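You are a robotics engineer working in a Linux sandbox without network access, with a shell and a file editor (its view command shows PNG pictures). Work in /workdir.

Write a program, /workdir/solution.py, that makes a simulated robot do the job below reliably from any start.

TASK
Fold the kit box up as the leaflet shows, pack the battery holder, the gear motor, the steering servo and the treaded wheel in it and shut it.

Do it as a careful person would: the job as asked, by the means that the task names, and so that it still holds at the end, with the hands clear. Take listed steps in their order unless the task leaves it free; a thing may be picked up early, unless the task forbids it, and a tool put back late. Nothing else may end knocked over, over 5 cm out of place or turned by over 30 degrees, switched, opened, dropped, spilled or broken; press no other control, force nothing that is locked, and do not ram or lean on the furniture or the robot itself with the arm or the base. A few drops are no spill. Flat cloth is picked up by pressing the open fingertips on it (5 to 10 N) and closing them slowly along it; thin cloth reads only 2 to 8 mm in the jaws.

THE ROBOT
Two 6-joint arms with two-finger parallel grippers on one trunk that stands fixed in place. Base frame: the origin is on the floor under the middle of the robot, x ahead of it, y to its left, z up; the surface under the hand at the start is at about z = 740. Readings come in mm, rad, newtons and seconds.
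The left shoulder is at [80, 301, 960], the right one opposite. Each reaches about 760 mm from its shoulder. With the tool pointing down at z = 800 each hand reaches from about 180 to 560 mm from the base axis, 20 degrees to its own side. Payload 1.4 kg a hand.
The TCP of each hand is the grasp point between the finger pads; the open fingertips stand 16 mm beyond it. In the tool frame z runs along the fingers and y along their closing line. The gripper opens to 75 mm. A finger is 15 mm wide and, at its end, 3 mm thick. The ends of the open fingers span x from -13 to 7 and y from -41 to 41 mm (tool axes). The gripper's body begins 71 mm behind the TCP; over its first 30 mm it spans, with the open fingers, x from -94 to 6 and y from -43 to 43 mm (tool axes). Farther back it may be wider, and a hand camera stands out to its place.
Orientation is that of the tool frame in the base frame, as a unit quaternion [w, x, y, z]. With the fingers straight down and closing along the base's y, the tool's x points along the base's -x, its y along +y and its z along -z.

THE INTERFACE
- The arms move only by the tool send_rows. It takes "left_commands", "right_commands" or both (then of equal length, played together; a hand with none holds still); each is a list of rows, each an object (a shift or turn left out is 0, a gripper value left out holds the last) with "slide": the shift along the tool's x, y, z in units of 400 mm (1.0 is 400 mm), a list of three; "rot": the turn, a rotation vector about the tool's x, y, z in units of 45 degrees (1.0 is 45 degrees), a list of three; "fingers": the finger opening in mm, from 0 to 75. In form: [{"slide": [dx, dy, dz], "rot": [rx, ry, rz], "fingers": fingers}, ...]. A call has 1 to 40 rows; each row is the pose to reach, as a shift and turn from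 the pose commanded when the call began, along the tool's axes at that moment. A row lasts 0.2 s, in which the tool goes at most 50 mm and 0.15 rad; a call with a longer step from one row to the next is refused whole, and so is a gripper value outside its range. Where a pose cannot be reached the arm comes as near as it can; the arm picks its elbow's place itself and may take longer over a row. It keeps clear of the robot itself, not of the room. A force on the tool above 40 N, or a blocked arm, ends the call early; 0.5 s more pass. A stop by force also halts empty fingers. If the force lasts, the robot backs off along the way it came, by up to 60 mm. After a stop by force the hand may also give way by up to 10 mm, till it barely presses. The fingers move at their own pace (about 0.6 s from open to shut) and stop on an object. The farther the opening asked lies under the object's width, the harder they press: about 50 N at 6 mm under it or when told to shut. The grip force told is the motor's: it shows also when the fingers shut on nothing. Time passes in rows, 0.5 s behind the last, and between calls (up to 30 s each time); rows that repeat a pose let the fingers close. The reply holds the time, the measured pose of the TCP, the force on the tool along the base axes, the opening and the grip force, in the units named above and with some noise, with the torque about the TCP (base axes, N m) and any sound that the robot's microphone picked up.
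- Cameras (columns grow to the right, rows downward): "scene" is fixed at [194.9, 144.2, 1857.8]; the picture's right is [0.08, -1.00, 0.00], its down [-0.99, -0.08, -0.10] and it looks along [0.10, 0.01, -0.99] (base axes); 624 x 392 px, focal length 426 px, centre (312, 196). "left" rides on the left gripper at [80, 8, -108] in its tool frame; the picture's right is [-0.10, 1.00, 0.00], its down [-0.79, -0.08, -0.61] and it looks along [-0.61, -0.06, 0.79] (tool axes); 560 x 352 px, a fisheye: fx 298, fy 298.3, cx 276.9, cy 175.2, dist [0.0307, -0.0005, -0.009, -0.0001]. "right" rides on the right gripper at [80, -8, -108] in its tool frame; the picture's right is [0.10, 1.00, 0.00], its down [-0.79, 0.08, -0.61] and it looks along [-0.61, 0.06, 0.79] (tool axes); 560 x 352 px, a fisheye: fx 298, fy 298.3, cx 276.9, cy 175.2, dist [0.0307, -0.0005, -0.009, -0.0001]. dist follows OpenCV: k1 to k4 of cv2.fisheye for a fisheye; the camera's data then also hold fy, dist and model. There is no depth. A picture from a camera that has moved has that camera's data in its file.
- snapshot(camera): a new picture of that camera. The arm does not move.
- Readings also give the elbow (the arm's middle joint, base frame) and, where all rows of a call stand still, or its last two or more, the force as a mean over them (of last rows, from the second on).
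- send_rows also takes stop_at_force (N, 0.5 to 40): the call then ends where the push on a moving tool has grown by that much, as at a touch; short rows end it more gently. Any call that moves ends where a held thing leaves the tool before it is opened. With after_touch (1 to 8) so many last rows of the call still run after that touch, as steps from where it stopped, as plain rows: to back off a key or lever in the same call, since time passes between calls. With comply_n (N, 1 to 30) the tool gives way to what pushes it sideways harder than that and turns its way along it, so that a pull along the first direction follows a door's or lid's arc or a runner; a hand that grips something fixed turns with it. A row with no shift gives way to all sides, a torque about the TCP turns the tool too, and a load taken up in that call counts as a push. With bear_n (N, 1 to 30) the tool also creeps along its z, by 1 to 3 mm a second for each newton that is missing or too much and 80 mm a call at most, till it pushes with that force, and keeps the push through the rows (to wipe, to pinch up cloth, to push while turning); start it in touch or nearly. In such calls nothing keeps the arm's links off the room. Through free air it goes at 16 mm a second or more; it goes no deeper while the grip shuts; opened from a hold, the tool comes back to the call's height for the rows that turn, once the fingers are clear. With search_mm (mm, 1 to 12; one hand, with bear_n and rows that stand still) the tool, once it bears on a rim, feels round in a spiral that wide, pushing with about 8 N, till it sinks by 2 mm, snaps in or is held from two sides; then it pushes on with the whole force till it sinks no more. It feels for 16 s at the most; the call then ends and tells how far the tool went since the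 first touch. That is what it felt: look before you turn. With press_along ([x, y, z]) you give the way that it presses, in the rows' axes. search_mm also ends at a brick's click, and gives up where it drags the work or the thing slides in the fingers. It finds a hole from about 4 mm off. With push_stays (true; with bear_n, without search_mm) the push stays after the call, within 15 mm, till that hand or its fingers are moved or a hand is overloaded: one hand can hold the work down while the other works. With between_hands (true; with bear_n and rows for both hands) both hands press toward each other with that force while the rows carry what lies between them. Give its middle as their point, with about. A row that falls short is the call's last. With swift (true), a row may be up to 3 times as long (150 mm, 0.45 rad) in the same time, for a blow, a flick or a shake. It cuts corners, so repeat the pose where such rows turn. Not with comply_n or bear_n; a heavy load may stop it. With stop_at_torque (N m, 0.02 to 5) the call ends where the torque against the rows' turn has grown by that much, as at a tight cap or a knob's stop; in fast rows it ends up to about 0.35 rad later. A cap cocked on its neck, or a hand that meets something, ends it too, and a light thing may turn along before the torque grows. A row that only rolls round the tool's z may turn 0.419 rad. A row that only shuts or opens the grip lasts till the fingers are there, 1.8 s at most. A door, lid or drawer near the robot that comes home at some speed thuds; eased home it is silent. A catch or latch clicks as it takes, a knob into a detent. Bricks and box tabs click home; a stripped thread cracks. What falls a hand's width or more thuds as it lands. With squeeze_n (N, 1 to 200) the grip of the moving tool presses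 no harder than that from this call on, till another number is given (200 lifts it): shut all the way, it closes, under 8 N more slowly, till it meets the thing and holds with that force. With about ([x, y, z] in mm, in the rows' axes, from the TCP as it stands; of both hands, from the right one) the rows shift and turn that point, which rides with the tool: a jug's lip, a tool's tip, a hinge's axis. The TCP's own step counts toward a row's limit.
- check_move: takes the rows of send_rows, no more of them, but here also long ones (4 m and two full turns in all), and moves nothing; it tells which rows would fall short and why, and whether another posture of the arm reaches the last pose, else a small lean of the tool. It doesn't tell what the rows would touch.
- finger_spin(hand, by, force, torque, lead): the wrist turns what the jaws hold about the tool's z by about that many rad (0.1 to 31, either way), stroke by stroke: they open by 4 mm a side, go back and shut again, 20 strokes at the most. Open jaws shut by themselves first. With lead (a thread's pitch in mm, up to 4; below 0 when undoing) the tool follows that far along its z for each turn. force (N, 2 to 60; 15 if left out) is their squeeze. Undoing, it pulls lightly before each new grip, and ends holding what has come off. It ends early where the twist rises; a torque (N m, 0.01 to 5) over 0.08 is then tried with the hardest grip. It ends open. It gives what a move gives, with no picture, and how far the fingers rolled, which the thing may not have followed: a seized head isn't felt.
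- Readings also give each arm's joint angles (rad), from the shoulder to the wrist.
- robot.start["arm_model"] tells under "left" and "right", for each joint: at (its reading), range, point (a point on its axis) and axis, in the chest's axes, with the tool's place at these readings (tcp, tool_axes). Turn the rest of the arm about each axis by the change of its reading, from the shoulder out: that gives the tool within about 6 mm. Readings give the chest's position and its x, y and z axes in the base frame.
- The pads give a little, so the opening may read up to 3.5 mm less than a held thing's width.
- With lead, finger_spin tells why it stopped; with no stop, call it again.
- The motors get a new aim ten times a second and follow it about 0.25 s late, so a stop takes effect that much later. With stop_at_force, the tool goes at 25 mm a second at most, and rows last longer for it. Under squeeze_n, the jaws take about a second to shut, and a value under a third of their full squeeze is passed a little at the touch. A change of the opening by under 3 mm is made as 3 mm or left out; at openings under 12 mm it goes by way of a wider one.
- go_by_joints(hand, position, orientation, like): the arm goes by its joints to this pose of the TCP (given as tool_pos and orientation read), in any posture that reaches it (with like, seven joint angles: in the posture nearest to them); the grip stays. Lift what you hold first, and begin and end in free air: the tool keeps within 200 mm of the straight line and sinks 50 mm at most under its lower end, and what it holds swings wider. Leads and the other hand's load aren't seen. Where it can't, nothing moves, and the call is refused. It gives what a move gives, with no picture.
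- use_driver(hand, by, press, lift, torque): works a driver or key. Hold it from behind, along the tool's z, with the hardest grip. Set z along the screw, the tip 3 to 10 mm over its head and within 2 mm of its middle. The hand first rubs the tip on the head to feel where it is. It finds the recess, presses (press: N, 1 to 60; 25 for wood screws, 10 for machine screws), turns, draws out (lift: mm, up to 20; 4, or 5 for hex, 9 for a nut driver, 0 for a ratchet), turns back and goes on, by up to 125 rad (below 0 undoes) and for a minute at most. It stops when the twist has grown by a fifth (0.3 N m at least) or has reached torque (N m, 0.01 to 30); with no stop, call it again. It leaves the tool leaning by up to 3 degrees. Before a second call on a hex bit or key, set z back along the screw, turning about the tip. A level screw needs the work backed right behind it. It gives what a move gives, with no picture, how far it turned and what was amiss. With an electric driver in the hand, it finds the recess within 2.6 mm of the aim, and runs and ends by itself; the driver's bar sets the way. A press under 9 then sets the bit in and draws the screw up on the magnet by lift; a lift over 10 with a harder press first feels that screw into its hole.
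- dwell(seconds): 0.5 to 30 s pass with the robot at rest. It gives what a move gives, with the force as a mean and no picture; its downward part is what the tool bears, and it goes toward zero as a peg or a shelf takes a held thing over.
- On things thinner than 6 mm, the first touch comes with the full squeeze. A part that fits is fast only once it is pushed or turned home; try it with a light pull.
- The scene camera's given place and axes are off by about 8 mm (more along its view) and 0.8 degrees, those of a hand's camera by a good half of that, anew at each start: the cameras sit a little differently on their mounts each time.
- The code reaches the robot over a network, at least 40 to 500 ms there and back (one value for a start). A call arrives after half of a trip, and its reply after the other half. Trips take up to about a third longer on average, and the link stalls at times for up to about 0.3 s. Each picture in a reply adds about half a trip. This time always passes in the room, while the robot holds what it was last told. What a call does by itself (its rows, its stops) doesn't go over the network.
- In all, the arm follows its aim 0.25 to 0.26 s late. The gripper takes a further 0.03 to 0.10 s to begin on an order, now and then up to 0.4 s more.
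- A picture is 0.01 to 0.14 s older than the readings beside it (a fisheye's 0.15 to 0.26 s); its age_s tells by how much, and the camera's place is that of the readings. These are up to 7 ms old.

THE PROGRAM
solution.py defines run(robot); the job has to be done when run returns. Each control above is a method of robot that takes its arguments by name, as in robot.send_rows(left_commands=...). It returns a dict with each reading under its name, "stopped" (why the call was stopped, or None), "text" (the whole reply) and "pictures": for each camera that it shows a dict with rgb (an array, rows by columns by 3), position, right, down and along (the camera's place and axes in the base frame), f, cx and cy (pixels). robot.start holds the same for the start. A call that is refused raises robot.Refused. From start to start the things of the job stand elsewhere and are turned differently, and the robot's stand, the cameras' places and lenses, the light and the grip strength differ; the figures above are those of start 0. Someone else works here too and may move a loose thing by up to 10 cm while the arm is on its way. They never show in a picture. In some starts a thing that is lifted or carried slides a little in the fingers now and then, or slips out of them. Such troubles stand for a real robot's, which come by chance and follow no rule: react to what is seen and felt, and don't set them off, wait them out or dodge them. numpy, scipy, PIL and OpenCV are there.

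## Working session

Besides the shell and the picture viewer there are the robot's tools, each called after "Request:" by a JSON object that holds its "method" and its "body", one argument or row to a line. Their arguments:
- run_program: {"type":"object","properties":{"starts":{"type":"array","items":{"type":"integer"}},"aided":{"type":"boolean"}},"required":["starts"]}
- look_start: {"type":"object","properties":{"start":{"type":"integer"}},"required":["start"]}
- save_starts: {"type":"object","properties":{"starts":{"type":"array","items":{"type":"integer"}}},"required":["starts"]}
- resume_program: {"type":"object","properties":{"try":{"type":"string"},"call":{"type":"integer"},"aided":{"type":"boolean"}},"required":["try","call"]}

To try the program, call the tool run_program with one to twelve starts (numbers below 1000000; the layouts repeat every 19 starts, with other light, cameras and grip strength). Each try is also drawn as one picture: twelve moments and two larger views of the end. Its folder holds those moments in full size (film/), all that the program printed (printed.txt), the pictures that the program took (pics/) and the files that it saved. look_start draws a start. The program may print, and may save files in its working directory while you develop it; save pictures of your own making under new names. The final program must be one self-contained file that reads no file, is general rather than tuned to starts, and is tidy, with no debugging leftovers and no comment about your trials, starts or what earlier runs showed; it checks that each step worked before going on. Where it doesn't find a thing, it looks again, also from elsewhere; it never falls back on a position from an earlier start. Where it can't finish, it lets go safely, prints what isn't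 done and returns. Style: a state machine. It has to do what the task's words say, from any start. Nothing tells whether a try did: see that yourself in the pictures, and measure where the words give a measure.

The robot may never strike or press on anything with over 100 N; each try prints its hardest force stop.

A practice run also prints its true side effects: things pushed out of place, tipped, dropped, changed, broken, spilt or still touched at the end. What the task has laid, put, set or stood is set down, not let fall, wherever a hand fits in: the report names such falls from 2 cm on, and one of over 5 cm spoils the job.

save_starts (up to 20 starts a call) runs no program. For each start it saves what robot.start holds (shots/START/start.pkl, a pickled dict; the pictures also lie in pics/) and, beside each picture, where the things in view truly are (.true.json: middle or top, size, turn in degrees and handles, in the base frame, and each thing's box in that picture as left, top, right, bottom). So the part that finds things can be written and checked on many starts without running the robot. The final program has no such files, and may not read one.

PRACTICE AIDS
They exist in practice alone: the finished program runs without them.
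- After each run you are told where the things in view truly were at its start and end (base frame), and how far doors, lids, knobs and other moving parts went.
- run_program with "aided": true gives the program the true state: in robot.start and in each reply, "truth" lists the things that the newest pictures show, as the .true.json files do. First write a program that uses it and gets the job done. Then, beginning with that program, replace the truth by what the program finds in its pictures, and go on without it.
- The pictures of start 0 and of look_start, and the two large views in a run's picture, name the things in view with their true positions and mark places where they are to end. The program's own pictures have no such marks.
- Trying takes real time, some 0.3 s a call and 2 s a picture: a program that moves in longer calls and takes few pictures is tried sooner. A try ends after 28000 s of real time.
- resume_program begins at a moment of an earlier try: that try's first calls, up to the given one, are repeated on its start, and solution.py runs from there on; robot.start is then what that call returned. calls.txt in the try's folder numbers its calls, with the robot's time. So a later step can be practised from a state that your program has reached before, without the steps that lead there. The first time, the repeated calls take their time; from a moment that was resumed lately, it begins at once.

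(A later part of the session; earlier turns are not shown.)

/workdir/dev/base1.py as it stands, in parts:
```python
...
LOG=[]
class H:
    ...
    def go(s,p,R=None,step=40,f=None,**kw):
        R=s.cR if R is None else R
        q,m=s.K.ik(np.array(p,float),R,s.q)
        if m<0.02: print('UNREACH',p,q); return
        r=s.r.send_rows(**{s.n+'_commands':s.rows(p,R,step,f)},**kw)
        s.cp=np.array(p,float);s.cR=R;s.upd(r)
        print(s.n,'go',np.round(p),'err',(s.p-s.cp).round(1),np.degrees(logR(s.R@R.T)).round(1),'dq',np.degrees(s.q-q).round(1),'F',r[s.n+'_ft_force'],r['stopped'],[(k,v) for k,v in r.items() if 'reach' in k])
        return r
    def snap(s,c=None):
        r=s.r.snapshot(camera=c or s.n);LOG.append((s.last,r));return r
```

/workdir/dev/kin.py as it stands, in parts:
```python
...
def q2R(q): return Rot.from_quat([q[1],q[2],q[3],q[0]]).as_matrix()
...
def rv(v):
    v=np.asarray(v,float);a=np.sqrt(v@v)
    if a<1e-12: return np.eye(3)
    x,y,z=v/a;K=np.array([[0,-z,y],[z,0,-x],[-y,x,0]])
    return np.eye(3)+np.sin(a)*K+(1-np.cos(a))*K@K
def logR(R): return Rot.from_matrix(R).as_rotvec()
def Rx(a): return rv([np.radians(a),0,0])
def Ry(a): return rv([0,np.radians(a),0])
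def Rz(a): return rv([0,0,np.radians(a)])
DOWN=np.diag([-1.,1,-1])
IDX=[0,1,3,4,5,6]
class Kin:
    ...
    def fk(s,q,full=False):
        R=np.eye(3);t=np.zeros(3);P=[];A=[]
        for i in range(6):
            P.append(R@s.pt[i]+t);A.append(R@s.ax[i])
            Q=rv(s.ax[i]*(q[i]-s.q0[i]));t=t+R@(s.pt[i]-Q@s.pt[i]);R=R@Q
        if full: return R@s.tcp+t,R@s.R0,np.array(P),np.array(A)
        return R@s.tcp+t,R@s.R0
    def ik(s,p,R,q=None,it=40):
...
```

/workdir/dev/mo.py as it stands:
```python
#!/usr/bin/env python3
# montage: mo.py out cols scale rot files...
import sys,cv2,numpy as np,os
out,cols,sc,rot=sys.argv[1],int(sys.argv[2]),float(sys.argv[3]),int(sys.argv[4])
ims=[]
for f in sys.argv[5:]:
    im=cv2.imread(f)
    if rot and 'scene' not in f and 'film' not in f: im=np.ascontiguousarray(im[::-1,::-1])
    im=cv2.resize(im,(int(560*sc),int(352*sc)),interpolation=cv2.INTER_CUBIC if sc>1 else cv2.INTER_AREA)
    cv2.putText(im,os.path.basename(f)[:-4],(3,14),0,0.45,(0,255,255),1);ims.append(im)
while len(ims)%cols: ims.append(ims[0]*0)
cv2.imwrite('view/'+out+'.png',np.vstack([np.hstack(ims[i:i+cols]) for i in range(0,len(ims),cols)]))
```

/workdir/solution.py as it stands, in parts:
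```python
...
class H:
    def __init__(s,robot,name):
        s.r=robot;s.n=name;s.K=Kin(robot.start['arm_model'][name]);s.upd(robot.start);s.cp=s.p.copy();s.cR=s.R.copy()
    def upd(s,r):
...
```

View /workdir/view/b.png

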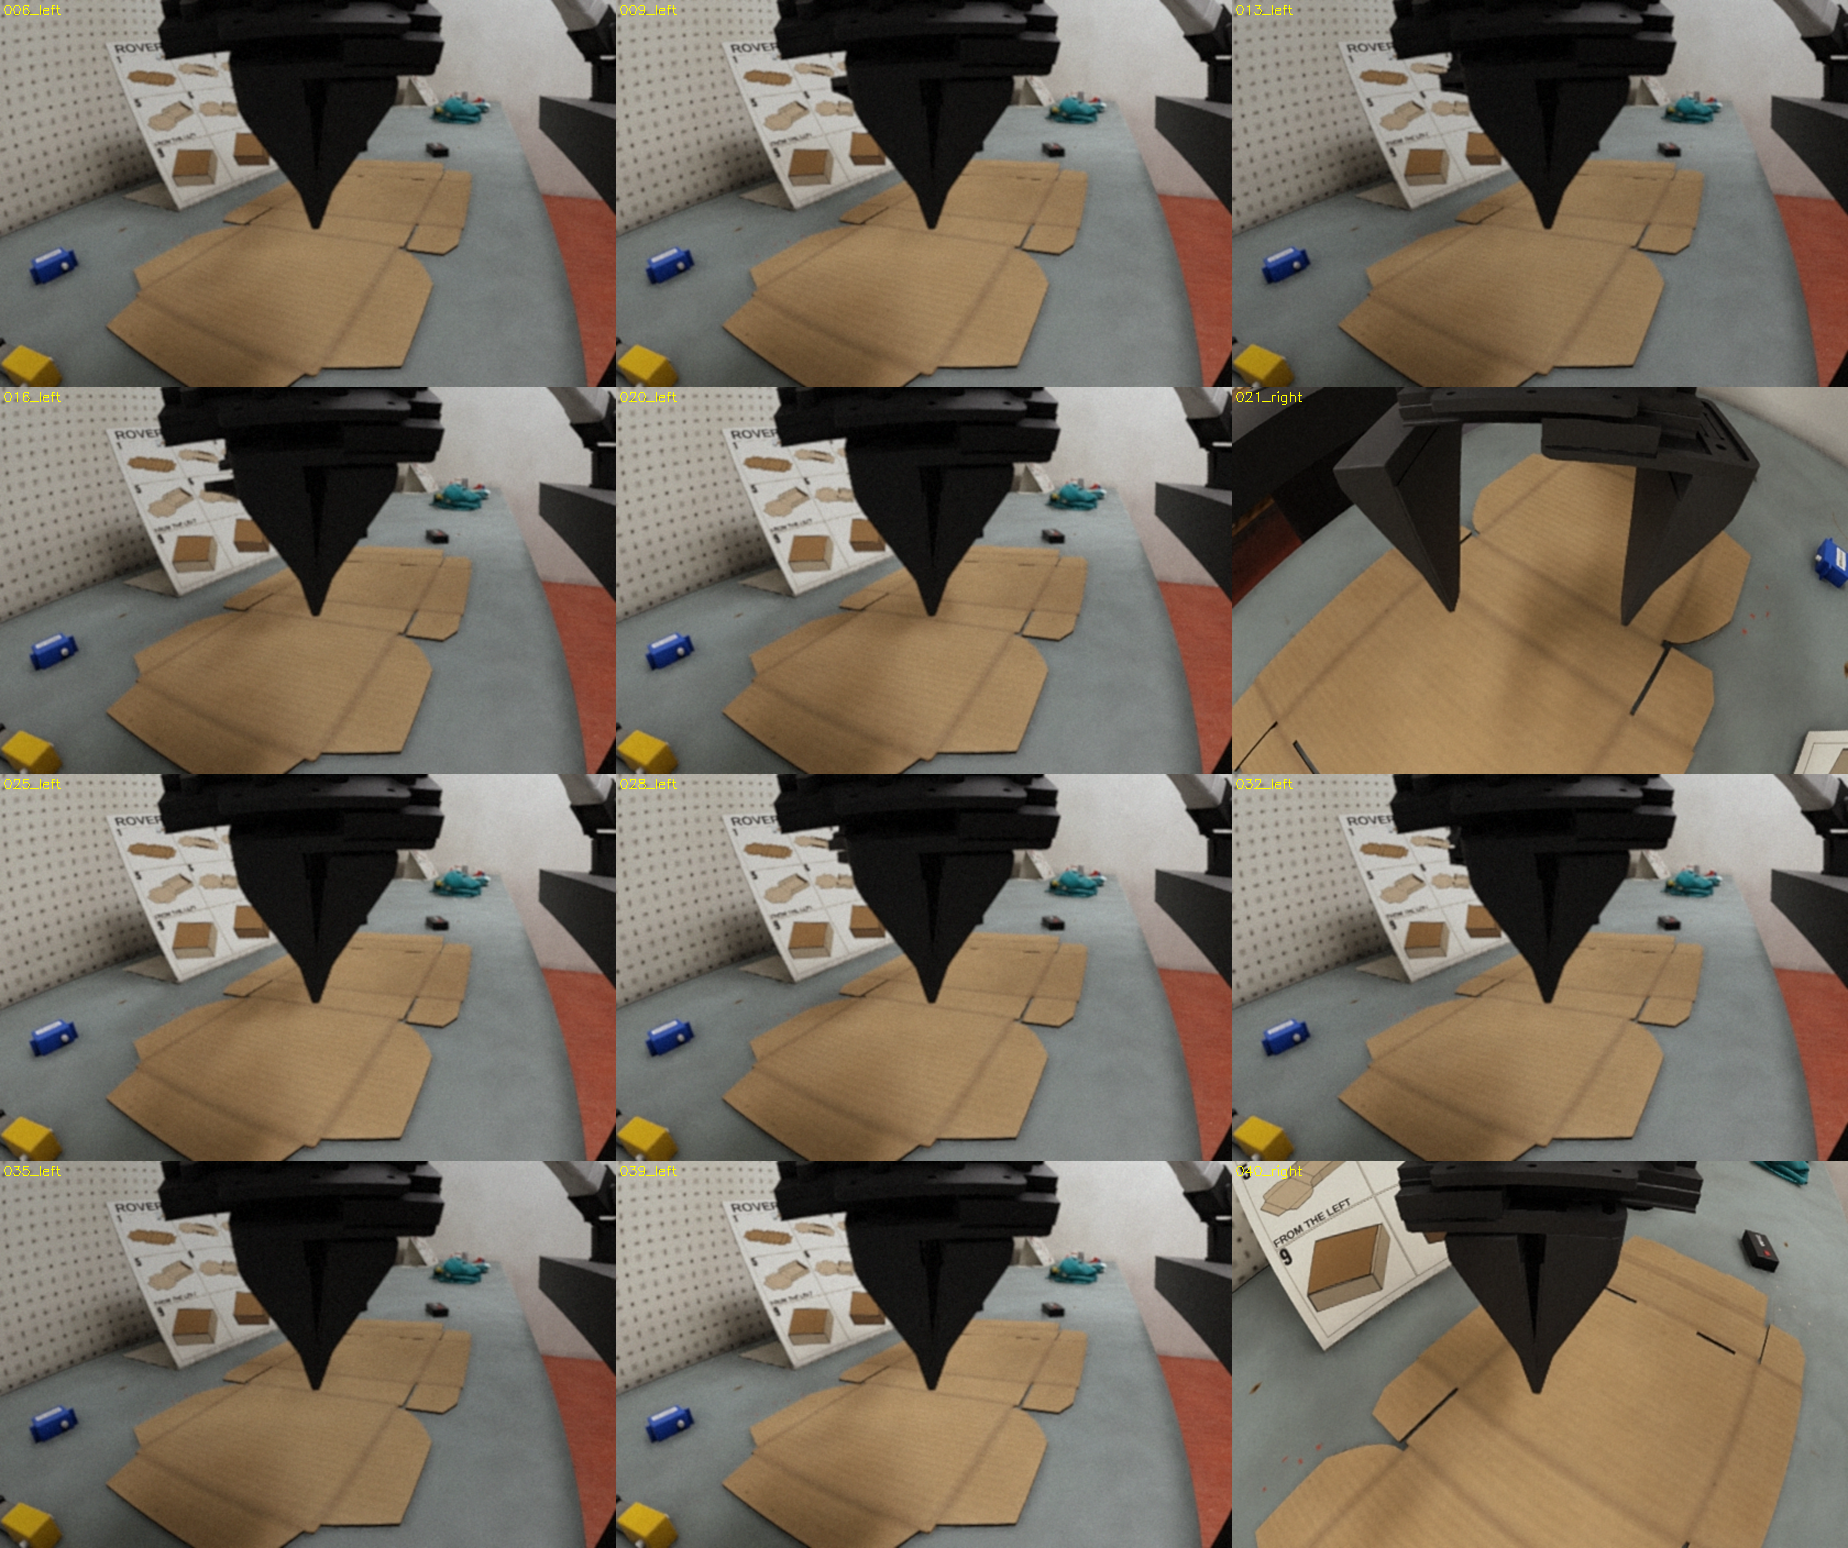

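```bash
cd /workdir; cat > dev/e1.py <<'E'
def run(robot):
    L=H(robot,'left');R=H(robot,'right')
    R.go([400,-130,900],DOWN)
    L.go([335,110,910],Rz(-55)@Ry(-62)@DOWN,f=75)
    for f in (75,0):
      for a in (-55,-10,35,80,125)[::1 if f else -2]:
        R.go(np.array([440,-40,830])+Rz(a)@[-30,0,0],Rz(a)@DOWN,f=f);R.go(R.cp);L.last=R.last;L.snap()
    pickle.dump(LOG,open('log.pkl','wb'))
E
cat dev/kin.py dev/base1.py dev/e1.py | sed "s/^        print(s.n,'go'.*//" > solution.py
```

```text
(no output)
```

Request:
{"method": "run_program", "body": {
  "starts": [9]
}}

```text
start 9: the program ran to its end; ended at 36 s after 26 calls; force stops 0; side effects: none; picture: runs/005_start9/film.png
truly, at the start (base frame, mm): kit box middle [418.0, -112.0, 742.0], turned 1.0 degrees; battery holder middle [367.0, -378.0, 749.0], turned 114.0 degrees; kit box inside top [418.0, -110.0, 743.0], turned 1.0 degrees; gear motor middle [481.0, 283.0, 749.0], turned 23.0 degrees; steering servo middle [623.0, 207.0, 749.0], turned 88.0 degrees; treaded wheel middle [544.0, -383.0, 749.0], turned -37.0 degrees; kit box left front ear middle [310.0, -221.0, 742.0], turned to 0.0 degrees (shut 90.0, open 0.0); kit box wall top middle [421.0, -245.0, 742.0], turned to 0.0 degrees (shut 90.0, open 0.0); kit box front wall middle [420.0, -218.0, 742.0], turned to 0.0 degrees (shut 90.0, open 0.0); kit box inner wall middle [422.0, -272.0, 742.0], turned to 0.0 degrees (shut 90.0, open 0.0); kit box left side middle [308.0, -114.0, 742.0], turned to -0.0 degrees (shut 90.0, open 0.0); kit box left lid wing middle [314.0, 96.0, 741.0], turned to 0.0 degrees (shut 90.0, open 0.0); kit box left back ear middle [306.0, -9.0, 742.0], turned to -0.0 degrees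 (shut 90.0, open 0.0); kit box lid middle [415.0, 94.0, 741.0], turned to 0.1 degrees (shut 90.0, open 0.0); kit box right front ear middle [531.0, -217.0, 742.0], turned to 0.0 degrees (shut 90.0, open 0.0); kit box back wall middle [416.0, -6.0, 742.0], turned to -0.1 degrees (shut 90.0, open 0.0)
truly, at the end (base frame, mm): kit box middle [418.0, -112.0, 742.0], turned 1.0 degrees; battery holder middle [367.0, -378.0, 749.0], turned 114.0 degrees; kit box inside top [418.0, -110.0, 743.0], turned 1.0 degrees; gear motor middle [481.0, 283.0, 749.0], turned 23.0 degrees; steering servo middle [623.0, 207.0, 749.0], turned 88.0 degrees; treaded wheel middle [544.0, -383.0, 749.0], turned -37.0 degrees; kit box back wall middle [416.0, -6.0, 742.0], turned to -0.1 degrees (shut 90.0, open 0.0); kit box right back ear middle [527.0, -5.0, 742.0], turned to -0.0 degrees (shut 90.0, open 0.0); kit box lid middle [415.0, 94.0, 741.0], turned to 0.1 degrees (shut 90.0, open 0.0); kit box left back ear middle [306.0, -9.0, 742.0], turned to -0.0 degrees (shut 90.0, open 0.0); kit box right side middle [529.0, -110.0, 742.0], turned to -0.0 degrees (shut 90.0, open 0.0); kit box right lid wing middle [515.0, 99.0, 741.0], turned to 0.0 degrees (shut 90.0, open 0.0); kit box left lid wing middle [314.0, 96.0, 741.0], turned to 0.0 degrees (shut 90.0, open 0.0); kit box left side middle [308.0, -114.0, 742.0], turned to -0.0 degrees (shut 90.0, open 0.0); kit box lid flap middle [413.0, 190.0, 741.0], turned to -0.0 degrees (shut 90.0, open 0.0); kit box front wall middle [420.0, -218.0, 742.0], turned to 0.0 degrees (shut 90.0, open 0.0)
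truly, parts that move: kit box left front ear turns from 90 (shut) to 0 (open) degrees: 0 at the start, 0 to 0 on the way, 0 at the end; kit box wall top turns from 90 (shut) to 0 (open) degrees: 0 at the start, 0 to 0 on the way, 0 at the end; kit box front wall turns from 90 (shut) to 0 (open) degrees: 0 at the start, 0 to 0 on the way, 0 at the end; kit box inner wall turns from 90 (shut) to 0 (open) degrees: 0 at the start, 0 to 0 on the way, 0 at the end; kit box left side turns from 90 (shut) to 0 (open) degrees: -0 at the start, -0 to -0 on the way, -0 at the end; kit box left lid wing turns from 90 (shut) to 0 (open) degrees: 0 at the start, 0 to 0 on the way, 0 at the end; kit box left back ear turns from 90 (shut) to 0 (open) degrees: -0 at the start, -0 to -0 on the way, -0 at the end; kit box lid turns from 90 (shut) to 0 (open) degrees: 0.1 at the start, 0.1 to 0.1 on the way, 0.1 at the end
```

```bash
cd /workdir; P=runs/005_start9/pics; python3 - <<'E'
import cv2,glob,numpy as np
fs=[f for f in sorted(glob.glob('/workdir/runs/005_start9/pics/*.png')) if '000_' not in f]
ims=[cv2.resize((255*(cv2.imread(f)[::-1,::-1][40:330,160:420]/255)**.55).astype('u1'),None,fx=1.5,fy=1.5,interpolation=cv2.INTER_CUBIC) for f in fs]
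cv2.imwrite('/workdir/view/b.png',np.vstack([np.hstack(ims[:4]),np.hstack(ims[4:])]))
E
```

```text
(no output)
```

View /workdir/view/b.png

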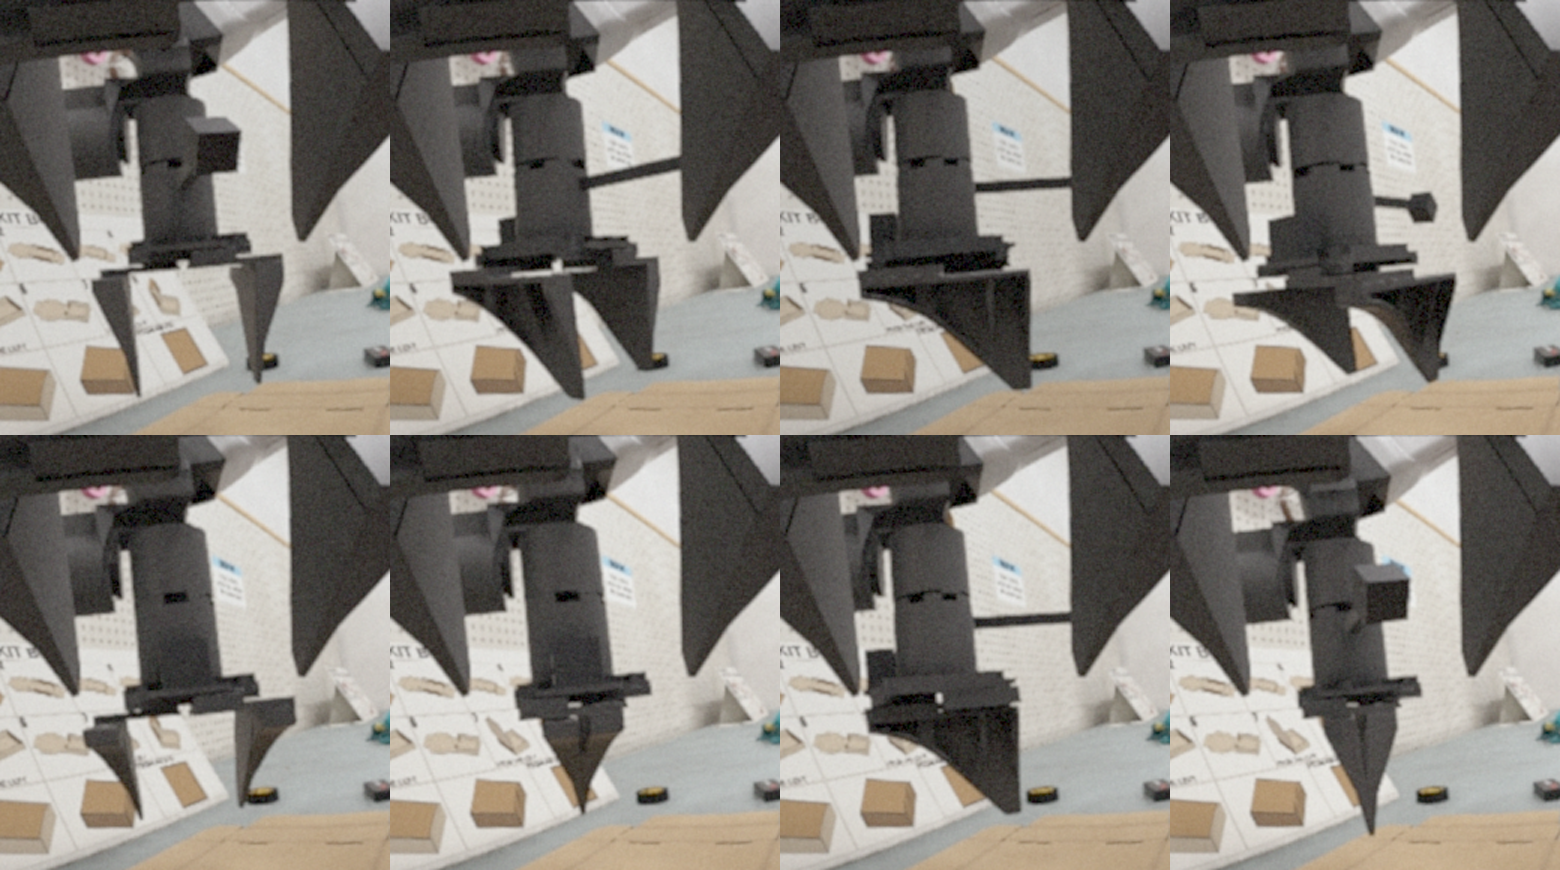

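```bash
cd /workdir
cat > dev/e1.py <<'E'
def run(robot):
    L=H(robot,'left');R=H(robot,'right');D=[]
    def mv(h,p,Q,tag,step=40,**kw):
        r=h.go(p,Q,step,**kw);D.append((tag,h.n,h.cp.copy(),h.cR.copy(),h.K.ik(h.cp,h.cR,h.q)[0],r))
    for h,p0 in ((L,[330,330,830]),(R,[450,-150,830])):
        mv(h,p0,DOWN,'init',f=0);mv(h,p0,DOWN,'init')
        q0=D[-1][4]
        for a in [.25,.5,1,1.5,2,3,4,4,4.25,4.5,4,3.5,3,2.5,2,1,0,-4,-4,-4.25,-4.5,-4.75,-5,0,0]:
            mv(h,*h.K.fk(q0+np.radians(a)*np.array([1,1,-1,1,1,1])),'j')
    h=L;p0=np.array([330,330,0.])
    for z in (780,770,765,760,757,754,751,748,745,740,735,730): mv(h,p0+[0,0,z],DOWN,'z')
    for d in (3,6,9,12,16,20,30,20,10,0,-10,0): mv(h,p0+[d,0,735],DOWN,'x')
    for d in (3,6,9,12,16,20,30,20,10,0,-10,0): mv(h,p0+[0,d,735],DOWN,'y')
    for z in (740,745,750,755,760,770,780): mv(h,p0+[0,0,z],DOWN,'z')
    mv(h,p0+[0,0,735],DOWN,'stop',step=3,stop_at_force=4)
    mv(h,h.cp,DOWN,'still');mv(h,h.cp,DOWN,'bear',bear_n=8,push_stays=True);mv(h,h.cp+[0,0,30],DOWN,'up')
    pickle.dump(D,open('log.pkl','wb'))
E
cat dev/kin.py dev/base1.py dev/e1.py | sed "s/^        print(s.n,'go'.*//" > solution.py
```

```text
(no output)
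```

Request:
{"method": "run_program", "body": {
  "starts": [9],
  "aided": true
}}

```text
start 9: the program ran to its end; ended at 107 s after 101 calls; force stops 0; side effects: none; picture: runs/006_start9/film.png
truly, at the start (base frame, mm): kit box middle [418.0, -112.0, 742.0], turned 1.0 degrees; battery holder middle [367.0, -378.0, 749.0], turned 114.0 degrees; kit box inside top [418.0, -110.0, 743.0], turned 1.0 degrees; gear motor middle [481.0, 283.0, 749.0], turned 23.0 degrees; steering servo middle [623.0, 207.0, 749.0], turned 88.0 degrees; treaded wheel middle [544.0, -383.0, 749.0], turned -37.0 degrees; kit box left front ear middle [310.0, -221.0, 742.0], turned to 0.0 degrees (shut 90.0, open 0.0); kit box wall top middle [421.0, -245.0, 742.0], turned to 0.0 degrees (shut 90.0, open 0.0); kit box front wall middle [420.0, -218.0, 742.0], turned to 0.0 degrees (shut 90.0, open 0.0); kit box inner wall middle [422.0, -272.0, 742.0], turned to 0.0 degrees (shut 90.0, open 0.0); kit box left side middle [308.0, -114.0, 742.0], turned to -0.0 degrees (shut 90.0, open 0.0); kit box left lid wing middle [314.0, 96.0, 741.0], turned to 0.0 degrees (shut 90.0, open 0.0); kit box left back ear middle [306.0, -9.0, 742.0], turned to -0.0 degrees (shut 90.0, open 0.0); kit box lid middle [415.0, 94.0, 741.0], turned to 0.1 degrees (shut 90.0, open 0.0); kit box right front ear middle [531.0, -217.0, 742.0], turned to 0.0 degrees (shut 90.0, open 0.0); kit box back wall middle [416.0, -6.0, 742.0], turned to -0.1 degrees (shut 90.0, open 0.0)
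truly, at the end (base frame, mm): kit box middle [418.0, -112.0, 742.0], turned 1.0 degrees; battery holder middle [367.0, -378.0, 749.0], turned 114.0 degrees; kit box inside top [418.0, -110.0, 743.0], turned 1.0 degrees; gear motor middle [481.0, 283.0, 749.0], turned 23.0 degrees; steering servo middle [623.0, 207.0, 749.0], turned 88.0 degrees; treaded wheel middle [544.0, -383.0, 749.0], turned -37.0 degrees; kit box front wall middle [420.0, -218.0, 742.0], turned to 0.0 degrees (shut 90.0, open 0.0); kit box right side middle [529.0, -110.0, 742.0], turned to -0.0 degrees (shut 90.0, open 0.0); kit box wall top middle [421.0, -245.0, 742.0], turned to 0.0 degrees (shut 90.0, open 0.0); kit box right front ear middle [531.0, -217.0, 742.0], turned to 0.0 degrees (shut 90.0, open 0.0); kit box inner wall middle [422.0, -272.0, 742.0], turned to 0.0 degrees (shut 90.0, open 0.0); kit box lid flap middle [413.0, 190.0, 741.0], turned to -0.0 degrees (shut 90.0, open 0.0); kit box back wall middle [416.0, -6.0, 742.0], turned to -0.1 degrees (shut 90.0, open 0.0); kit box left side middle [308.0, -114.0, 742.0], turned to -0.0 degrees (shut 90.0, open 0.0); kit box left front ear middle [310.0, -221.0, 742.0], turned to 0.0 degrees (shut 90.0, open 0.0); kit box right back ear middle [527.0, -5.0, 742.0], turned to -0.0 degrees (shut 90.0, open 0.0)
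truly, parts that move: kit box left front ear turns from 90 (shut) to 0 (open) degrees: 0 at the start, 0 to 0 on the way, 0 at the end; kit box wall top turns from 90 (shut) to 0 (open) degrees: 0 at the start, 0 to 0 on the way, 0 at the end; kit box front wall turns from 90 (shut) to 0 (open) degrees: 0 at the start, 0 to 0 on the way, 0 at the end; kit box inner wall turns from 90 (shut) to 0 (open) degrees: 0 at the start, 0 to 0 on the way, 0 at the end; kit box left side turns from 90 (shut) to 0 (open) degrees: -0 at the start, -0 to -0 on the way, -0 at the end; kit box left lid wing turns from 90 (shut) to 0 (open) degrees: 0 at the start, 0 to 0 on the way, 0 at the end; kit box left back ear turns from 90 (shut) to 0 (open) degrees: -0 at the start, -0 to -0 on the way, -0 at the end; kit box lid turns from 90 (shut) to 0 (open) degrees: 0.1 at the start, 0.1 to 0.1 on the way, 0.1 at the end
```

```bash
cd /workdir; cat > dev/t5.py <<'E'
import sys;sys.path.insert(0,'dev')
from kin import *
import pickle
D=pickle.load(open('runs/006_start9/log.pkl','rb'))
f=lambda v,n=1:' '.join(f'{x:.{n}f}' for x in v)
for tag,n,cp,cR,qc,r in D:
    q=np.array(r[n+'_joint angles'])[IDX]
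    if tag=='init':q0=qc
    if tag=='j':
        if n=='right':print(n[0],f(np.degrees(qc-q0)[:1],2),'| dq',f(np.degrees(q-qc)*[1,1,-1,1,1,1]),'| F',f(r[n+'_ft_force']))
    else: print(tag,f(cp,0),'|',f(r[n+'_tool_pos']),'| dq',f(np.degrees(q-qc)),'| F',f(r[n+'_ft_force']))
for d in D[-4:]: print([l for l in d[5]['text'].split('\n') if not l.startswith(('left_','right_','chest'))],d[5]['stopped'])
E
python3 dev/t5.py
```

```text
init 330 330 830 | 328.3 330.4 830.9 | dq 0.1 -0.6 0.6 -0.3 0.4 0.4 | F -2.0 -1.5 0.6
init 330 330 830 | 328.2 330.5 830.9 | dq 0.1 -0.6 0.6 -0.1 0.4 0.4 | F -1.3 -1.2 0.7
init 450 -150 830 | 452.1 -151.2 834.6 | dq -0.4 -0.4 -0.5 0.5 -0.2 -0.4 | F -5.9 -2.7 -0.2
init 450 -150 830 | 452.5 -151.1 834.6 | dq -0.4 -0.3 -0.6 0.5 -0.2 -0.4 | F -2.3 -0.5 0.1
r 0.25 | dq -0.3 -0.3 0.7 0.7 -0.2 -0.5 | F -4.1 -2.3 -0.4
r 0.50 | dq -0.4 -0.5 0.4 0.3 -0.5 -0.7 | F -0.4 -0.6 1.2
r 1.00 | dq -0.2 -0.4 0.3 0.3 -0.3 -0.2 | F -2.9 -0.5 -1.0
r 1.50 | dq -0.3 -0.9 -0.4 -0.2 -0.2 -0.3 | F 0.4 -0.5 0.8
r 2.00 | dq -0.4 -0.9 -0.7 -0.4 -0.5 -0.4 | F -3.5 -1.5 0.0
r 3.00 | dq -0.2 -0.7 -0.2 -0.2 -0.4 -0.5 | F -1.0 -0.5 -0.3
r 4.00 | dq -0.3 -0.6 -0.2 -0.1 -0.6 -0.5 | F -1.5 -1.4 0.7
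r 4.00 | dq -0.3 -0.6 -0.2 -0.1 -0.6 -0.5 | F -1.9 -0.9 0.5
r 4.25 | dq -0.2 -0.9 -0.5 -0.3 -0.3 -0.1 | F -1.8 -0.1 1.2
r 4.50 | dq -0.1 -1.0 -0.7 -0.4 -0.1 -0.1 | F -2.3 -1.5 0.6
r 4.00 | dq 0.1 -0.3 0.2 0.1 0.1 0.3 | F 2.7 1.2 0.5
r 3.50 | dq 0.4 0.2 0.7 0.6 0.4 0.4 | F -0.4 0.2 0.3
r 3.00 | dq 0.2 0.7 0.6 0.6 0.4 0.3 | F 0.5 -0.5 0.4
r 2.50 | dq 0.0 0.9 0.1 0.3 0.2 0.3 | F 2.4 1.9 -0.9
r 2.00 | dq 0.1 0.7 0.1 0.3 0.3 0.4 | F -0.9 0.2 -0.8
r 1.00 | dq 0.2 0.7 0.1 0.1 0.6 0.3 | F 0.5 -0.1 -0.3
r 0.00 | dq 0.2 0.9 0.5 0.6 0.6 0.4 | F 3.2 0.6 -0.8
r -4.00 | dq 0.1 0.4 -0.4 -0.1 0.6 0.2 | F 5.0 1.4 -0.6
r -4.00 | dq -0.1 0.5 -0.4 -0.1 0.7 0.1 | F 2.0 0.5 -0.1
r -4.25 | dq -0.0 0.3 -0.6 -0.4 0.4 0.2 | F 4.3 1.3 -1.5
r -4.50 | dq 0.2 0.7 -0.3 -0.1 0.6 0.3 | F -0.3 -0.2 -0.1
r -4.75 | dq 0.1 0.6 -0.1 0.0 0.3 0.1 | F 4.2 1.4 0.4
r -5.00 | dq 0.3 1.0 0.2 0.3 0.6 0.3 | F 1.3 1.3 -1.1
r -0.00 | dq 0.0 -1.0 -0.5 -0.3 -0.2 -0.2 | F -5.0 -1.1 0.2
r -0.00 | dq 0.0 -1.1 -0.5 -0.3 -0.3 -0.2 | F -3.3 -1.3 0.5
z 330 330 780 | 333.4 330.4 783.7 | dq -0.2 -0.6 -0.4 0.3 -0.4 -0.2 | F 0.4 0.5 1.5
z 330 330 770 | 333.6 330.1 773.0 | dq -0.1 -0.4 -0.5 0.3 -0.4 -0.2 | F 0.5 0.7 1.0
z 330 330 765 | 333.7 330.3 768.1 | dq -0.2 -0.4 -0.4 0.2 -0.4 -0.2 | F -0.4 0.3 0.7
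z 330 330 760 | 334.0 330.1 763.3 | dq -0.1 -0.4 -0.5 0.3 -0.4 -0.2 | F 0.1 -0.1 0.7
z 330 330 757 | 333.4 330.3 760.2 | dq -0.1 -0.5 -0.3 0.3 -0.4 -0.2 | F -0.7 0.3 0.9
z 330 330 754 | 332.9 329.5 756.4 | dq -0.1 -0.3 -0.3 0.1 -0.4 -0.2 | F -0.2 0.0 1.5
z 330 330 751 | 332.9 329.6 755.1 | dq -0.1 -0.7 -0.4 0.5 -0.4 -0.2 | F 0.8 0.8 4.1
z 330 330 748 | 333.0 329.3 754.9 | dq -0.0 -1.2 -0.4 1.0 -0.4 -0.2 | F -0.2 1.0 5.1
z 330 330 745 | 333.0 329.4 754.7 | dq -0.0 -1.7 -0.5 1.6 -0.4 -0.2 | F -1.3 0.3 8.0
z 330 330 740 | 333.2 329.6 754.3 | dq -0.0 -2.6 -0.6 2.6 -0.4 -0.2 | F -1.6 -0.4 12.1
z 330 330 735 | 333.3 329.4 754.0 | dq 0.1 -3.1 -1.1 4.1 -0.4 -0.2 | F -1.2 1.5 17.7
z 330 330 730 | 333.3 329.6 753.8 | dq -0.0 -4.1 -1.2 5.0 -0.4 -0.2 | F -1.0 -0.9 21.1
x 333 330 735 | 333.3 329.5 754.0 | dq -0.1 -3.4 -0.5 3.9 -0.3 -0.3 | F -2.6 0.6 16.1
x 336 330 735 | 333.7 329.6 754.1 | dq -0.1 -3.1 -0.7 4.7 -0.3 -0.3 | F -2.4 0.3 15.3
x 339 330 735 | 333.8 329.4 754.2 | dq -0.1 -3.0 -0.7 5.1 -0.3 -0.3 | F -3.6 0.4 15.3
x 342 330 735 | 334.1 329.4 754.3 | dq -0.1 -3.1 -0.4 5.5 -0.3 -0.4 | F -2.9 0.1 15.5
x 346 330 735 | 334.5 329.2 754.4 | dq -0.1 -3.0 -0.2 6.0 -0.2 -0.3 | F -3.1 1.1 16.1
x 350 330 735 | 334.9 329.1 754.5 | dq -0.2 -2.9 -0.2 6.6 -0.2 -0.4 | F -3.7 -0.2 15.5
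x 360 330 735 | 335.6 329.2 754.8 | dq -0.2 -2.9 0.5 7.5 -0.1 -0.5 | F -3.8 0.9 13.2
x 350 330 735 | 335.3 329.5 754.7 | dq -0.2 -2.2 -1.2 7.8 -0.1 -0.4 | F -0.3 -0.3 15.8
x 340 330 735 | 334.3 329.7 754.4 | dq -0.1 -2.4 -1.6 6.4 -0.1 -0.2 | F 0.3 -0.4 17.4
x 330 330 735 | 333.5 329.9 754.1 | dq 0.1 -2.6 -1.9 5.0 -0.1 -0.0 | F 0.8 -0.9 17.0
x 320 330 735 | 332.6 330.6 754.5 | dq 0.0 -2.9 -2.2 3.6 -0.1 0.0 | F 2.3 -1.1 18.7
x 330 330 735 | 333.1 330.1 754.3 | dq -0.0 -3.2 -1.0 3.9 -0.1 -0.0 | F -1.9 0.9 17.3
y 330 333 735 | 333.1 330.8 754.3 | dq 0.4 -3.2 -1.0 4.0 -0.1 0.4 | F -0.7 -1.8 16.9
y 330 336 735 | 333.2 331.4 754.2 | dq 0.5 -3.1 -1.1 4.2 -0.7 0.5 | F -1.1 -2.6 16.8
y 330 339 735 | 333.3 332.0 754.3 | dq 0.6 -3.1 -1.1 4.2 -1.3 0.7 | F -1.3 -1.7 17.7
y 330 342 735 | 333.3 332.5 754.3 | dq 0.6 -3.1 -1.1 4.4 -2.1 0.9 | F -0.9 -3.3 17.6
y 330 346 735 | 333.2 333.1 754.3 | dq 1.0 -3.2 -1.0 4.3 -2.7 1.2 | F -1.2 -3.6 16.8
y 330 350 735 | 333.2 333.6 754.3 | dq 1.0 -3.2 -0.9 4.4 -3.7 1.4 | F -0.9 -4.3 15.8
y 330 360 735 | 333.3 334.9 754.7 | dq 1.4 -3.0 -1.0 4.8 -5.7 2.2 | F 0.8 -4.8 16.1
y 330 350 735 | 333.2 333.7 754.5 | dq 0.2 -2.9 -1.4 5.0 -5.1 1.0 | F 1.5 -1.8 16.1
y 330 340 735 | 333.5 331.6 754.4 | dq -0.0 -2.9 -1.5 4.8 -2.9 0.6 | F 1.7 -0.6 17.0
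y 330 330 735 | 333.5 329.7 754.3 | dq -0.4 -2.7 -1.8 4.8 -0.9 0.1 | F 1.6 0.0 16.2
y 330 320 735 | 333.4 328.1 754.1 | dq -0.9 -2.8 -1.7 4.6 1.1 -0.5 | F 1.2 2.1 16.0
y 330 330 735 | 333.3 330.3 754.2 | dq 0.3 -2.8 -1.5 4.5 0.7 0.8 | F 1.2 -0.8 17.4
z 330 330 740 | 333.3 330.2 754.6 | dq 0.3 -2.0 -1.4 3.5 0.6 0.8 | F 1.4 -0.4 11.8
z 330 330 745 | 333.2 330.3 754.9 | dq 0.3 -1.2 -1.2 2.5 0.6 0.8 | F 2.1 -0.9 8.7
z 330 330 750 | 333.2 330.3 755.1 | dq 0.3 -0.4 -1.0 1.4 0.6 0.6 | F 4.0 -0.3 5.9
z 330 330 755 | 332.6 330.3 755.3 | dq 0.1 -0.0 -0.3 -0.1 0.3 0.4 | F 3.3 -0.6 0.0
z 330 330 760 | 329.7 330.0 756.6 | dq 0.1 0.8 -0.1 -0.3 0.3 0.4 | F 2.0 0.4 -0.6
z 330 330 770 | 328.4 330.3 766.7 | dq 0.1 0.6 0.3 -0.5 0.3 0.1 | F 0.7 -0.2 -0.7
z 330 330 780 | 326.3 330.2 775.3 | dq 0.1 0.7 0.4 -0.5 0.3 0.1 | F 0.4 -0.1 -1.3
stop 330 330 735 | 332.3 331.0 755.4 | dq 0.1 -3.7 -0.5 3.7 0.4 0.1 | F -0.2 0.3 0.0
still 330 330 735 | 332.3 331.0 755.4 | dq 0.1 -3.7 -0.5 3.7 0.4 0.1 | F 0.1 -1.2 -0.1
bear 330 330 735 | 332.5 330.9 755.1 | dq 0.1 -3.7 -0.5 3.6 0.4 0.1 | F -1.2 0.6 2.4
up 330 330 765 | 326.2 330.3 776.2 | dq 0.1 -2.2 0.1 2.5 0.4 0.1 | F 0.4 0.7 -2.7
['time: 104.2', "left joints allow a turn about the tool's z of: [2.094, -2.269]", "stopped in row 12 (left hand): the force on the tool changed by as much as was asked; the commanded pose now lies on the row's line, as far along as the tool got"] stopped in row 12 (left hand): the force on the tool changed by as much as was asked; the commanded pose now lies on the row's line, as far along as the tool got
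['time: 105.2', "left joints allow a turn about the tool's z of: [2.094, -2.269]"] None
['time: 106.2', "left joints allow a turn about the tool's z of: [2.094, -2.269]"] None
['time: 107.2', "left joints allow a turn about the tool's z of: [2.094, -2.269]"] None
```

```bash
cd /workdir
cat > dev/base2.py <<'E'
import cv2, pickle, time
np.set_printoptions(suppress=True,precision=1,linewidth=170)
KP=np.array([80,80,80,10,10,10.])
LAG=np.radians([.25,.75,.45,.3,.4,.3])
OUT=open('out.txt','w');LOG=[]
def say(*a): print(*a,file=OUT,flush=True)
def V(*a): return np.array(a,float)
def ang(r):
    return {t['name'][8:]:t['now'] for t in r.get('truth',[]) if 'now' in t}
SH={'left side':'Ls','right side':'Rs','left front ear':'Lfe','right front ear':'Rfe','left back ear':'Lbe','right back ear':'Rbe','front wall':'Fw','wall top':'Top','inner wall':'In','back wall':'Bw','lid':'Lid','lid flap':'Flap','left lid wing':'Lw','right lid wing':'Rw'}
def state(r):
    b=[t for t in r.get('truth',[]) if t['name']=='kit box']
    return (f"box{[int(v) for v in b[0]['centre']]} y{b[0]['yaw']:.0f} t{b[0]['tilt']} " if b else '')+' '.join(f'{SH[k]}={v:.0f}' for k,v in sorted(ang(r).items()) if abs(v)>.7)
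class Arm:
    def __init__(s,robot,name):
        s.r=robot;s.n=name;s.K=Kin(MODEL[name]);s.upd(robot.start);s.cp=s.p.copy();s.cR=s.R.copy();s.qd=s.q.copy();s.qc=s.q.copy();s.lag=np.zeros(6);s.F=np.zeros(3);s.dp=s.p.copy();s.dR=s.R.copy();s.pt=V(1,0,16)
    def upd(s,r):
        s.p=np.array(r[s.n+'_tool_pos']);s.R=q2R(r[s.n+'_orientation']);s.last=r;s.q=s.K.ik(s.p,s.R,np.array(r[s.n+'_joint angles'])[IDX])[0];s.open=r[s.n+'_opening']
    @property
    def tip(s): return s.p+s.R@s.pt
    @property
    def aim(s): return s.dp+s.dR@s.pt
    def plan(s,way,step=30,f=None):
        "way: list of (tip, R, force)"
        rows=[];c0,C0=s.cp,s.cR;qs=[]
        for w in way:
            t1=np.array(w[0],float);R1=s.dR if len(w)<2 or w[1] is None else w[1];F1=np.zeros(3) if len(w)<3 else np.array(w[2],float)
            t0,R0,F0=s.aim,s.dR,s.F;rot=logR(R1@R0.T)
            n=max(1,int(np.ceil(max(np.linalg.norm(t1-t0)/step,np.linalg.norm(rot)/0.11+np.linalg.norm((F1-F0)*[1,1,.3])/2))))
            for k in range(1,n+1):
                a=k/n;R=rv(rot*a)@R0;t=t0+(t1-t0)*a;F=F0+(F1-F0)*a
                q,m=s.K.ik(t-R@s.pt,R,s.qd)
                if m<0.01: raise RuntimeError(f'unreachable {s.n} {t} {np.degrees(q)}')
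                s.lag=np.clip(s.lag+(q-s.qd)*4,-LAG,LAG);s.qd=q
                _,_,P,A=s.K.fk(q,True)
                s.qc=q+s.lag+np.cross(A,t-P)@F/1000/KP
                s.cp,s.cR=s.K.fk(s.qc);qs.append(s.qc)
                row=dict(slide=list(C0.T@(s.cp-c0)/400),rot=list(logR(C0.T@s.cR)/(np.pi/4)))
                if f is not None: row['fingers']=f
                rows.append(row)
            s.dp,s.dR,s.F=t1-R1@s.pt,R1,F1
        s.qs=qs
        return rows
    def force(s):
        _,_,P,A=s.K.fk(s.q,True);J=np.cross(A,s.tip-P)/1000/KP[:,None]
        return np.linalg.lstsq(J/LAG[:,None],(s.qc-s.q-s.lag)/LAG,rcond=None)[0]
    def way(s,way,step=30,f=None,tag='',**kw):
        r=s.r.send_rows(**{s.n+'_commands':s.plan(way,step,f)},**kw);s.upd(r);LOG.append((s.n,s.qs,s.q,r))
        say(s.n[0],tag,s.aim.round(),'err',s.tip-s.aim,'F',s.force(),f'o{s.open:.0f}',state(r),r['stopped'] or '',[l for l in r['text'].split('\n') if not l.startswith(('left_','right_','chest','time')) and 'allow a turn' not in l] or '')
        return r
    def go(s,t,R=None,F=(0,0,0),**kw): return s.way([(t,R,F)],**kw)
    def snap(s,c=None):
        r=s.r.snapshot(camera=c or s.n);LOG.append(('snap',c or s.n,s.last,r));say('snap',state(r));return r
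E
python3 - <<'E'
import pickle
d=pickle.load(open('/workdir/shots/0/start.pkl','rb'))
open('/workdir/dev/model.py','w').write('MODEL='+repr(d['arm_model'])+'\n')
E
cat > dev/tail.py <<'E'
def run(robot):
    try: main(robot)
    except Exception:
        import traceback;say(traceback.format_exc())
    pickle.dump(LOG,open('log.pkl','wb'))
E
cat > dev/e1.py <<'E'
def main(robot):
    L=Arm(robot,'left');R=Arm(robot,'right')
    B=Rz(1);b=V(418,-112,740);W=lambda *p:B@V(*p)+b
    Q=Rx(20)@DOWN
    R.go(W(40,-50,60),Q,f=0);R.go(W(40,-50,3),F=(0,0,-10),step=10)
    Q=Ry(-20)@Rz(-90)@DOWN
    L.go(W(-143,40,60),Q,f=0);L.go(W(-143,40,8),step=15);L.snap('scene')
    L.go(W(-143,40,0),F=(0,0,-2),step=4)
    L.go(W(-138,40,0),F=(2,0,0),step=2);L.snap()
    def arc(a,r=50): return W(-86.5-r*np.cos(np.radians(a))-2,40,r*np.sin(np.radians(a)))
    for a in (2,4,7,10,15,22,30):
        L.go(arc(a),F=(2,0,0),step=2,tag=a)
    L.snap()
    for x,z in ((-120,25),(-110,28),(-100,30),(-90,30),(-100,30),(-110,30),(-120,30),(-135,25),(-90,30),(-75,30),(-65,30),(-100,30),(-135,25),(-65,30),(-50,20),(-47,12),(-50,30),(-100,30),(-135,25),(-135,25)):
        L.go(W(x,40,z),step=6,tag=(x,z))
    L.snap('scene')
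    for k in range(2): say(state(robot.dwell(seconds=15)))
E
cat > b.sh <<'E'
cd /workdir; cat dev/kin.py dev/model.py dev/base2.py dev/e1.py dev/tail.py > solution.py
E
cat > o.sh <<'E'
cd /workdir; D=$(ls -d runs/* | tail -1); echo $D; cat $D/out.txt
E
sh b.sh
```

```text
(no output)
```

Request:
{"method": "run_program", "body": {
  "starts": [9],
  "aided": true
}}

```text
start 9: the program ran to its end; ended at 87 s after 39 calls; force stops 0; side effects: kit box is still touched; picture: runs/007_start9/film.png
truly, at the start (base frame, mm): kit box middle [418.0, -112.0, 742.0], turned 1.0 degrees; battery holder middle [367.0, -378.0, 749.0], turned 114.0 degrees; kit box inside top [418.0, -110.0, 743.0], turned 1.0 degrees; gear motor middle [481.0, 283.0, 749.0], turned 23.0 degrees; steering servo middle [623.0, 207.0, 749.0], turned 88.0 degrees; treaded wheel middle [544.0, -383.0, 749.0], turned -37.0 degrees; kit box left front ear middle [310.0, -221.0, 742.0], turned to 0.0 degrees (shut 90.0, open 0.0); kit box wall top middle [421.0, -245.0, 742.0], turned to 0.0 degrees (shut 90.0, open 0.0); kit box front wall middle [420.0, -218.0, 742.0], turned to 0.0 degrees (shut 90.0, open 0.0); kit box inner wall middle [422.0, -272.0, 742.0], turned to 0.0 degrees (shut 90.0, open 0.0); kit box left side middle [308.0, -114.0, 742.0], turned to -0.0 degrees (shut 90.0, open 0.0); kit box left lid wing middle [314.0, 96.0, 741.0], turned to 0.0 degrees (shut 90.0, open 0.0); kit box left back ear middle [306.0, -9.0, 742.0], turned to -0.0 degrees (shut 90.0, open 0.0); kit box lid middle [415.0, 94.0, 741.0], turned to 0.1 degrees (shut 90.0, open 0.0); kit box right front ear middle [531.0, -217.0, 742.0], turned to 0.0 degrees (shut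 90.0, open 0.0); kit box back wall middle [416.0, -6.0, 742.0], turned to -0.1 degrees (shut 90.0, open 0.0)
truly, at the end (base frame, mm): kit box middle [421.0, -110.0, 741.0], turned 0.0 degrees; battery holder middle [367.0, -378.0, 749.0], turned 114.0 degrees; kit box inside top [421.0, -109.0, 743.0], turned 0.0 degrees; gear motor middle [481.0, 283.0, 749.0], turned 23.0 degrees; steering servo middle [623.0, 207.0, 749.0], turned 88.0 degrees; treaded wheel middle [544.0, -383.0, 749.0], turned -37.0 degrees; kit box front wall middle [421.0, -216.0, 742.0], turned to 0.0 degrees (shut 90.0, open 0.0); kit box left side middle [310.0, -110.0, 741.0], turned to -0.0 degrees (shut 90.0, open 0.0); kit box wall top middle [420.0, -244.0, 742.0], turned to 0.0 degrees (shut 90.0, open 0.0); kit box left back ear middle [311.0, -5.0, 742.0], turned to 0.0 degrees (shut 90.0, open 0.0); kit box right front ear middle [531.0, -218.0, 742.0], turned to 0.1 degrees (shut 90.0, open 0.0); kit box right side middle [532.0, -111.0, 742.0], turned to 0.0 degrees (shut 90.0, open 0.0); kit box inner wall middle [420.0, -271.0, 742.0], turned to 0.0 degrees (shut 90.0, open 0.0); kit box left front ear middle [310.0, -217.0, 742.0], turned to 0.1 degrees (shut 90.0, open 0.0); kit box back wall middle [421.0, -5.0, 741.0], turned to 0.0 degrees (shut 90.0, open 0.0); kit box left lid wing middle [321.0, 99.0, 742.0], turned to 0.0 degrees (shut 90.0, open 0.0)
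truly, parts that move: kit box left front ear turns from 90 (shut) to 0 (open) degrees: 0 at the start, 0 to 0.1 on the way, 0.1 at the end; kit box wall top turns from 90 (shut) to 0 (open) degrees: 0 at the start, 0 to 0 on the way, 0 at the end; kit box front wall turns from 90 (shut) to 0 (open) degrees: 0 at the start, 0 to 0 on the way, 0 at the end; kit box inner wall turns from 90 (shut) to 0 (open) degrees: 0 at the start, 0 to 0 on the way, 0 at the end; kit box left side turns from 90 (shut) to 0 (open) degrees: -0 at the start, -0 to -0 on the way, -0 at the end; kit box left lid wing turns from 90 (shut) to 0 (open) degrees: 0 at the start, 0 to 0 on the way, 0 at the end; kit box left back ear turns from 90 (shut) to 0 (open) degrees: -0 at the start, -0 to -0 on the way, 0 at the end; kit box lid turns from 90 (shut) to 0 (open) degrees: 0.1 at the start, 0.1 to 0.1 on the way, 0.1 at the end
```

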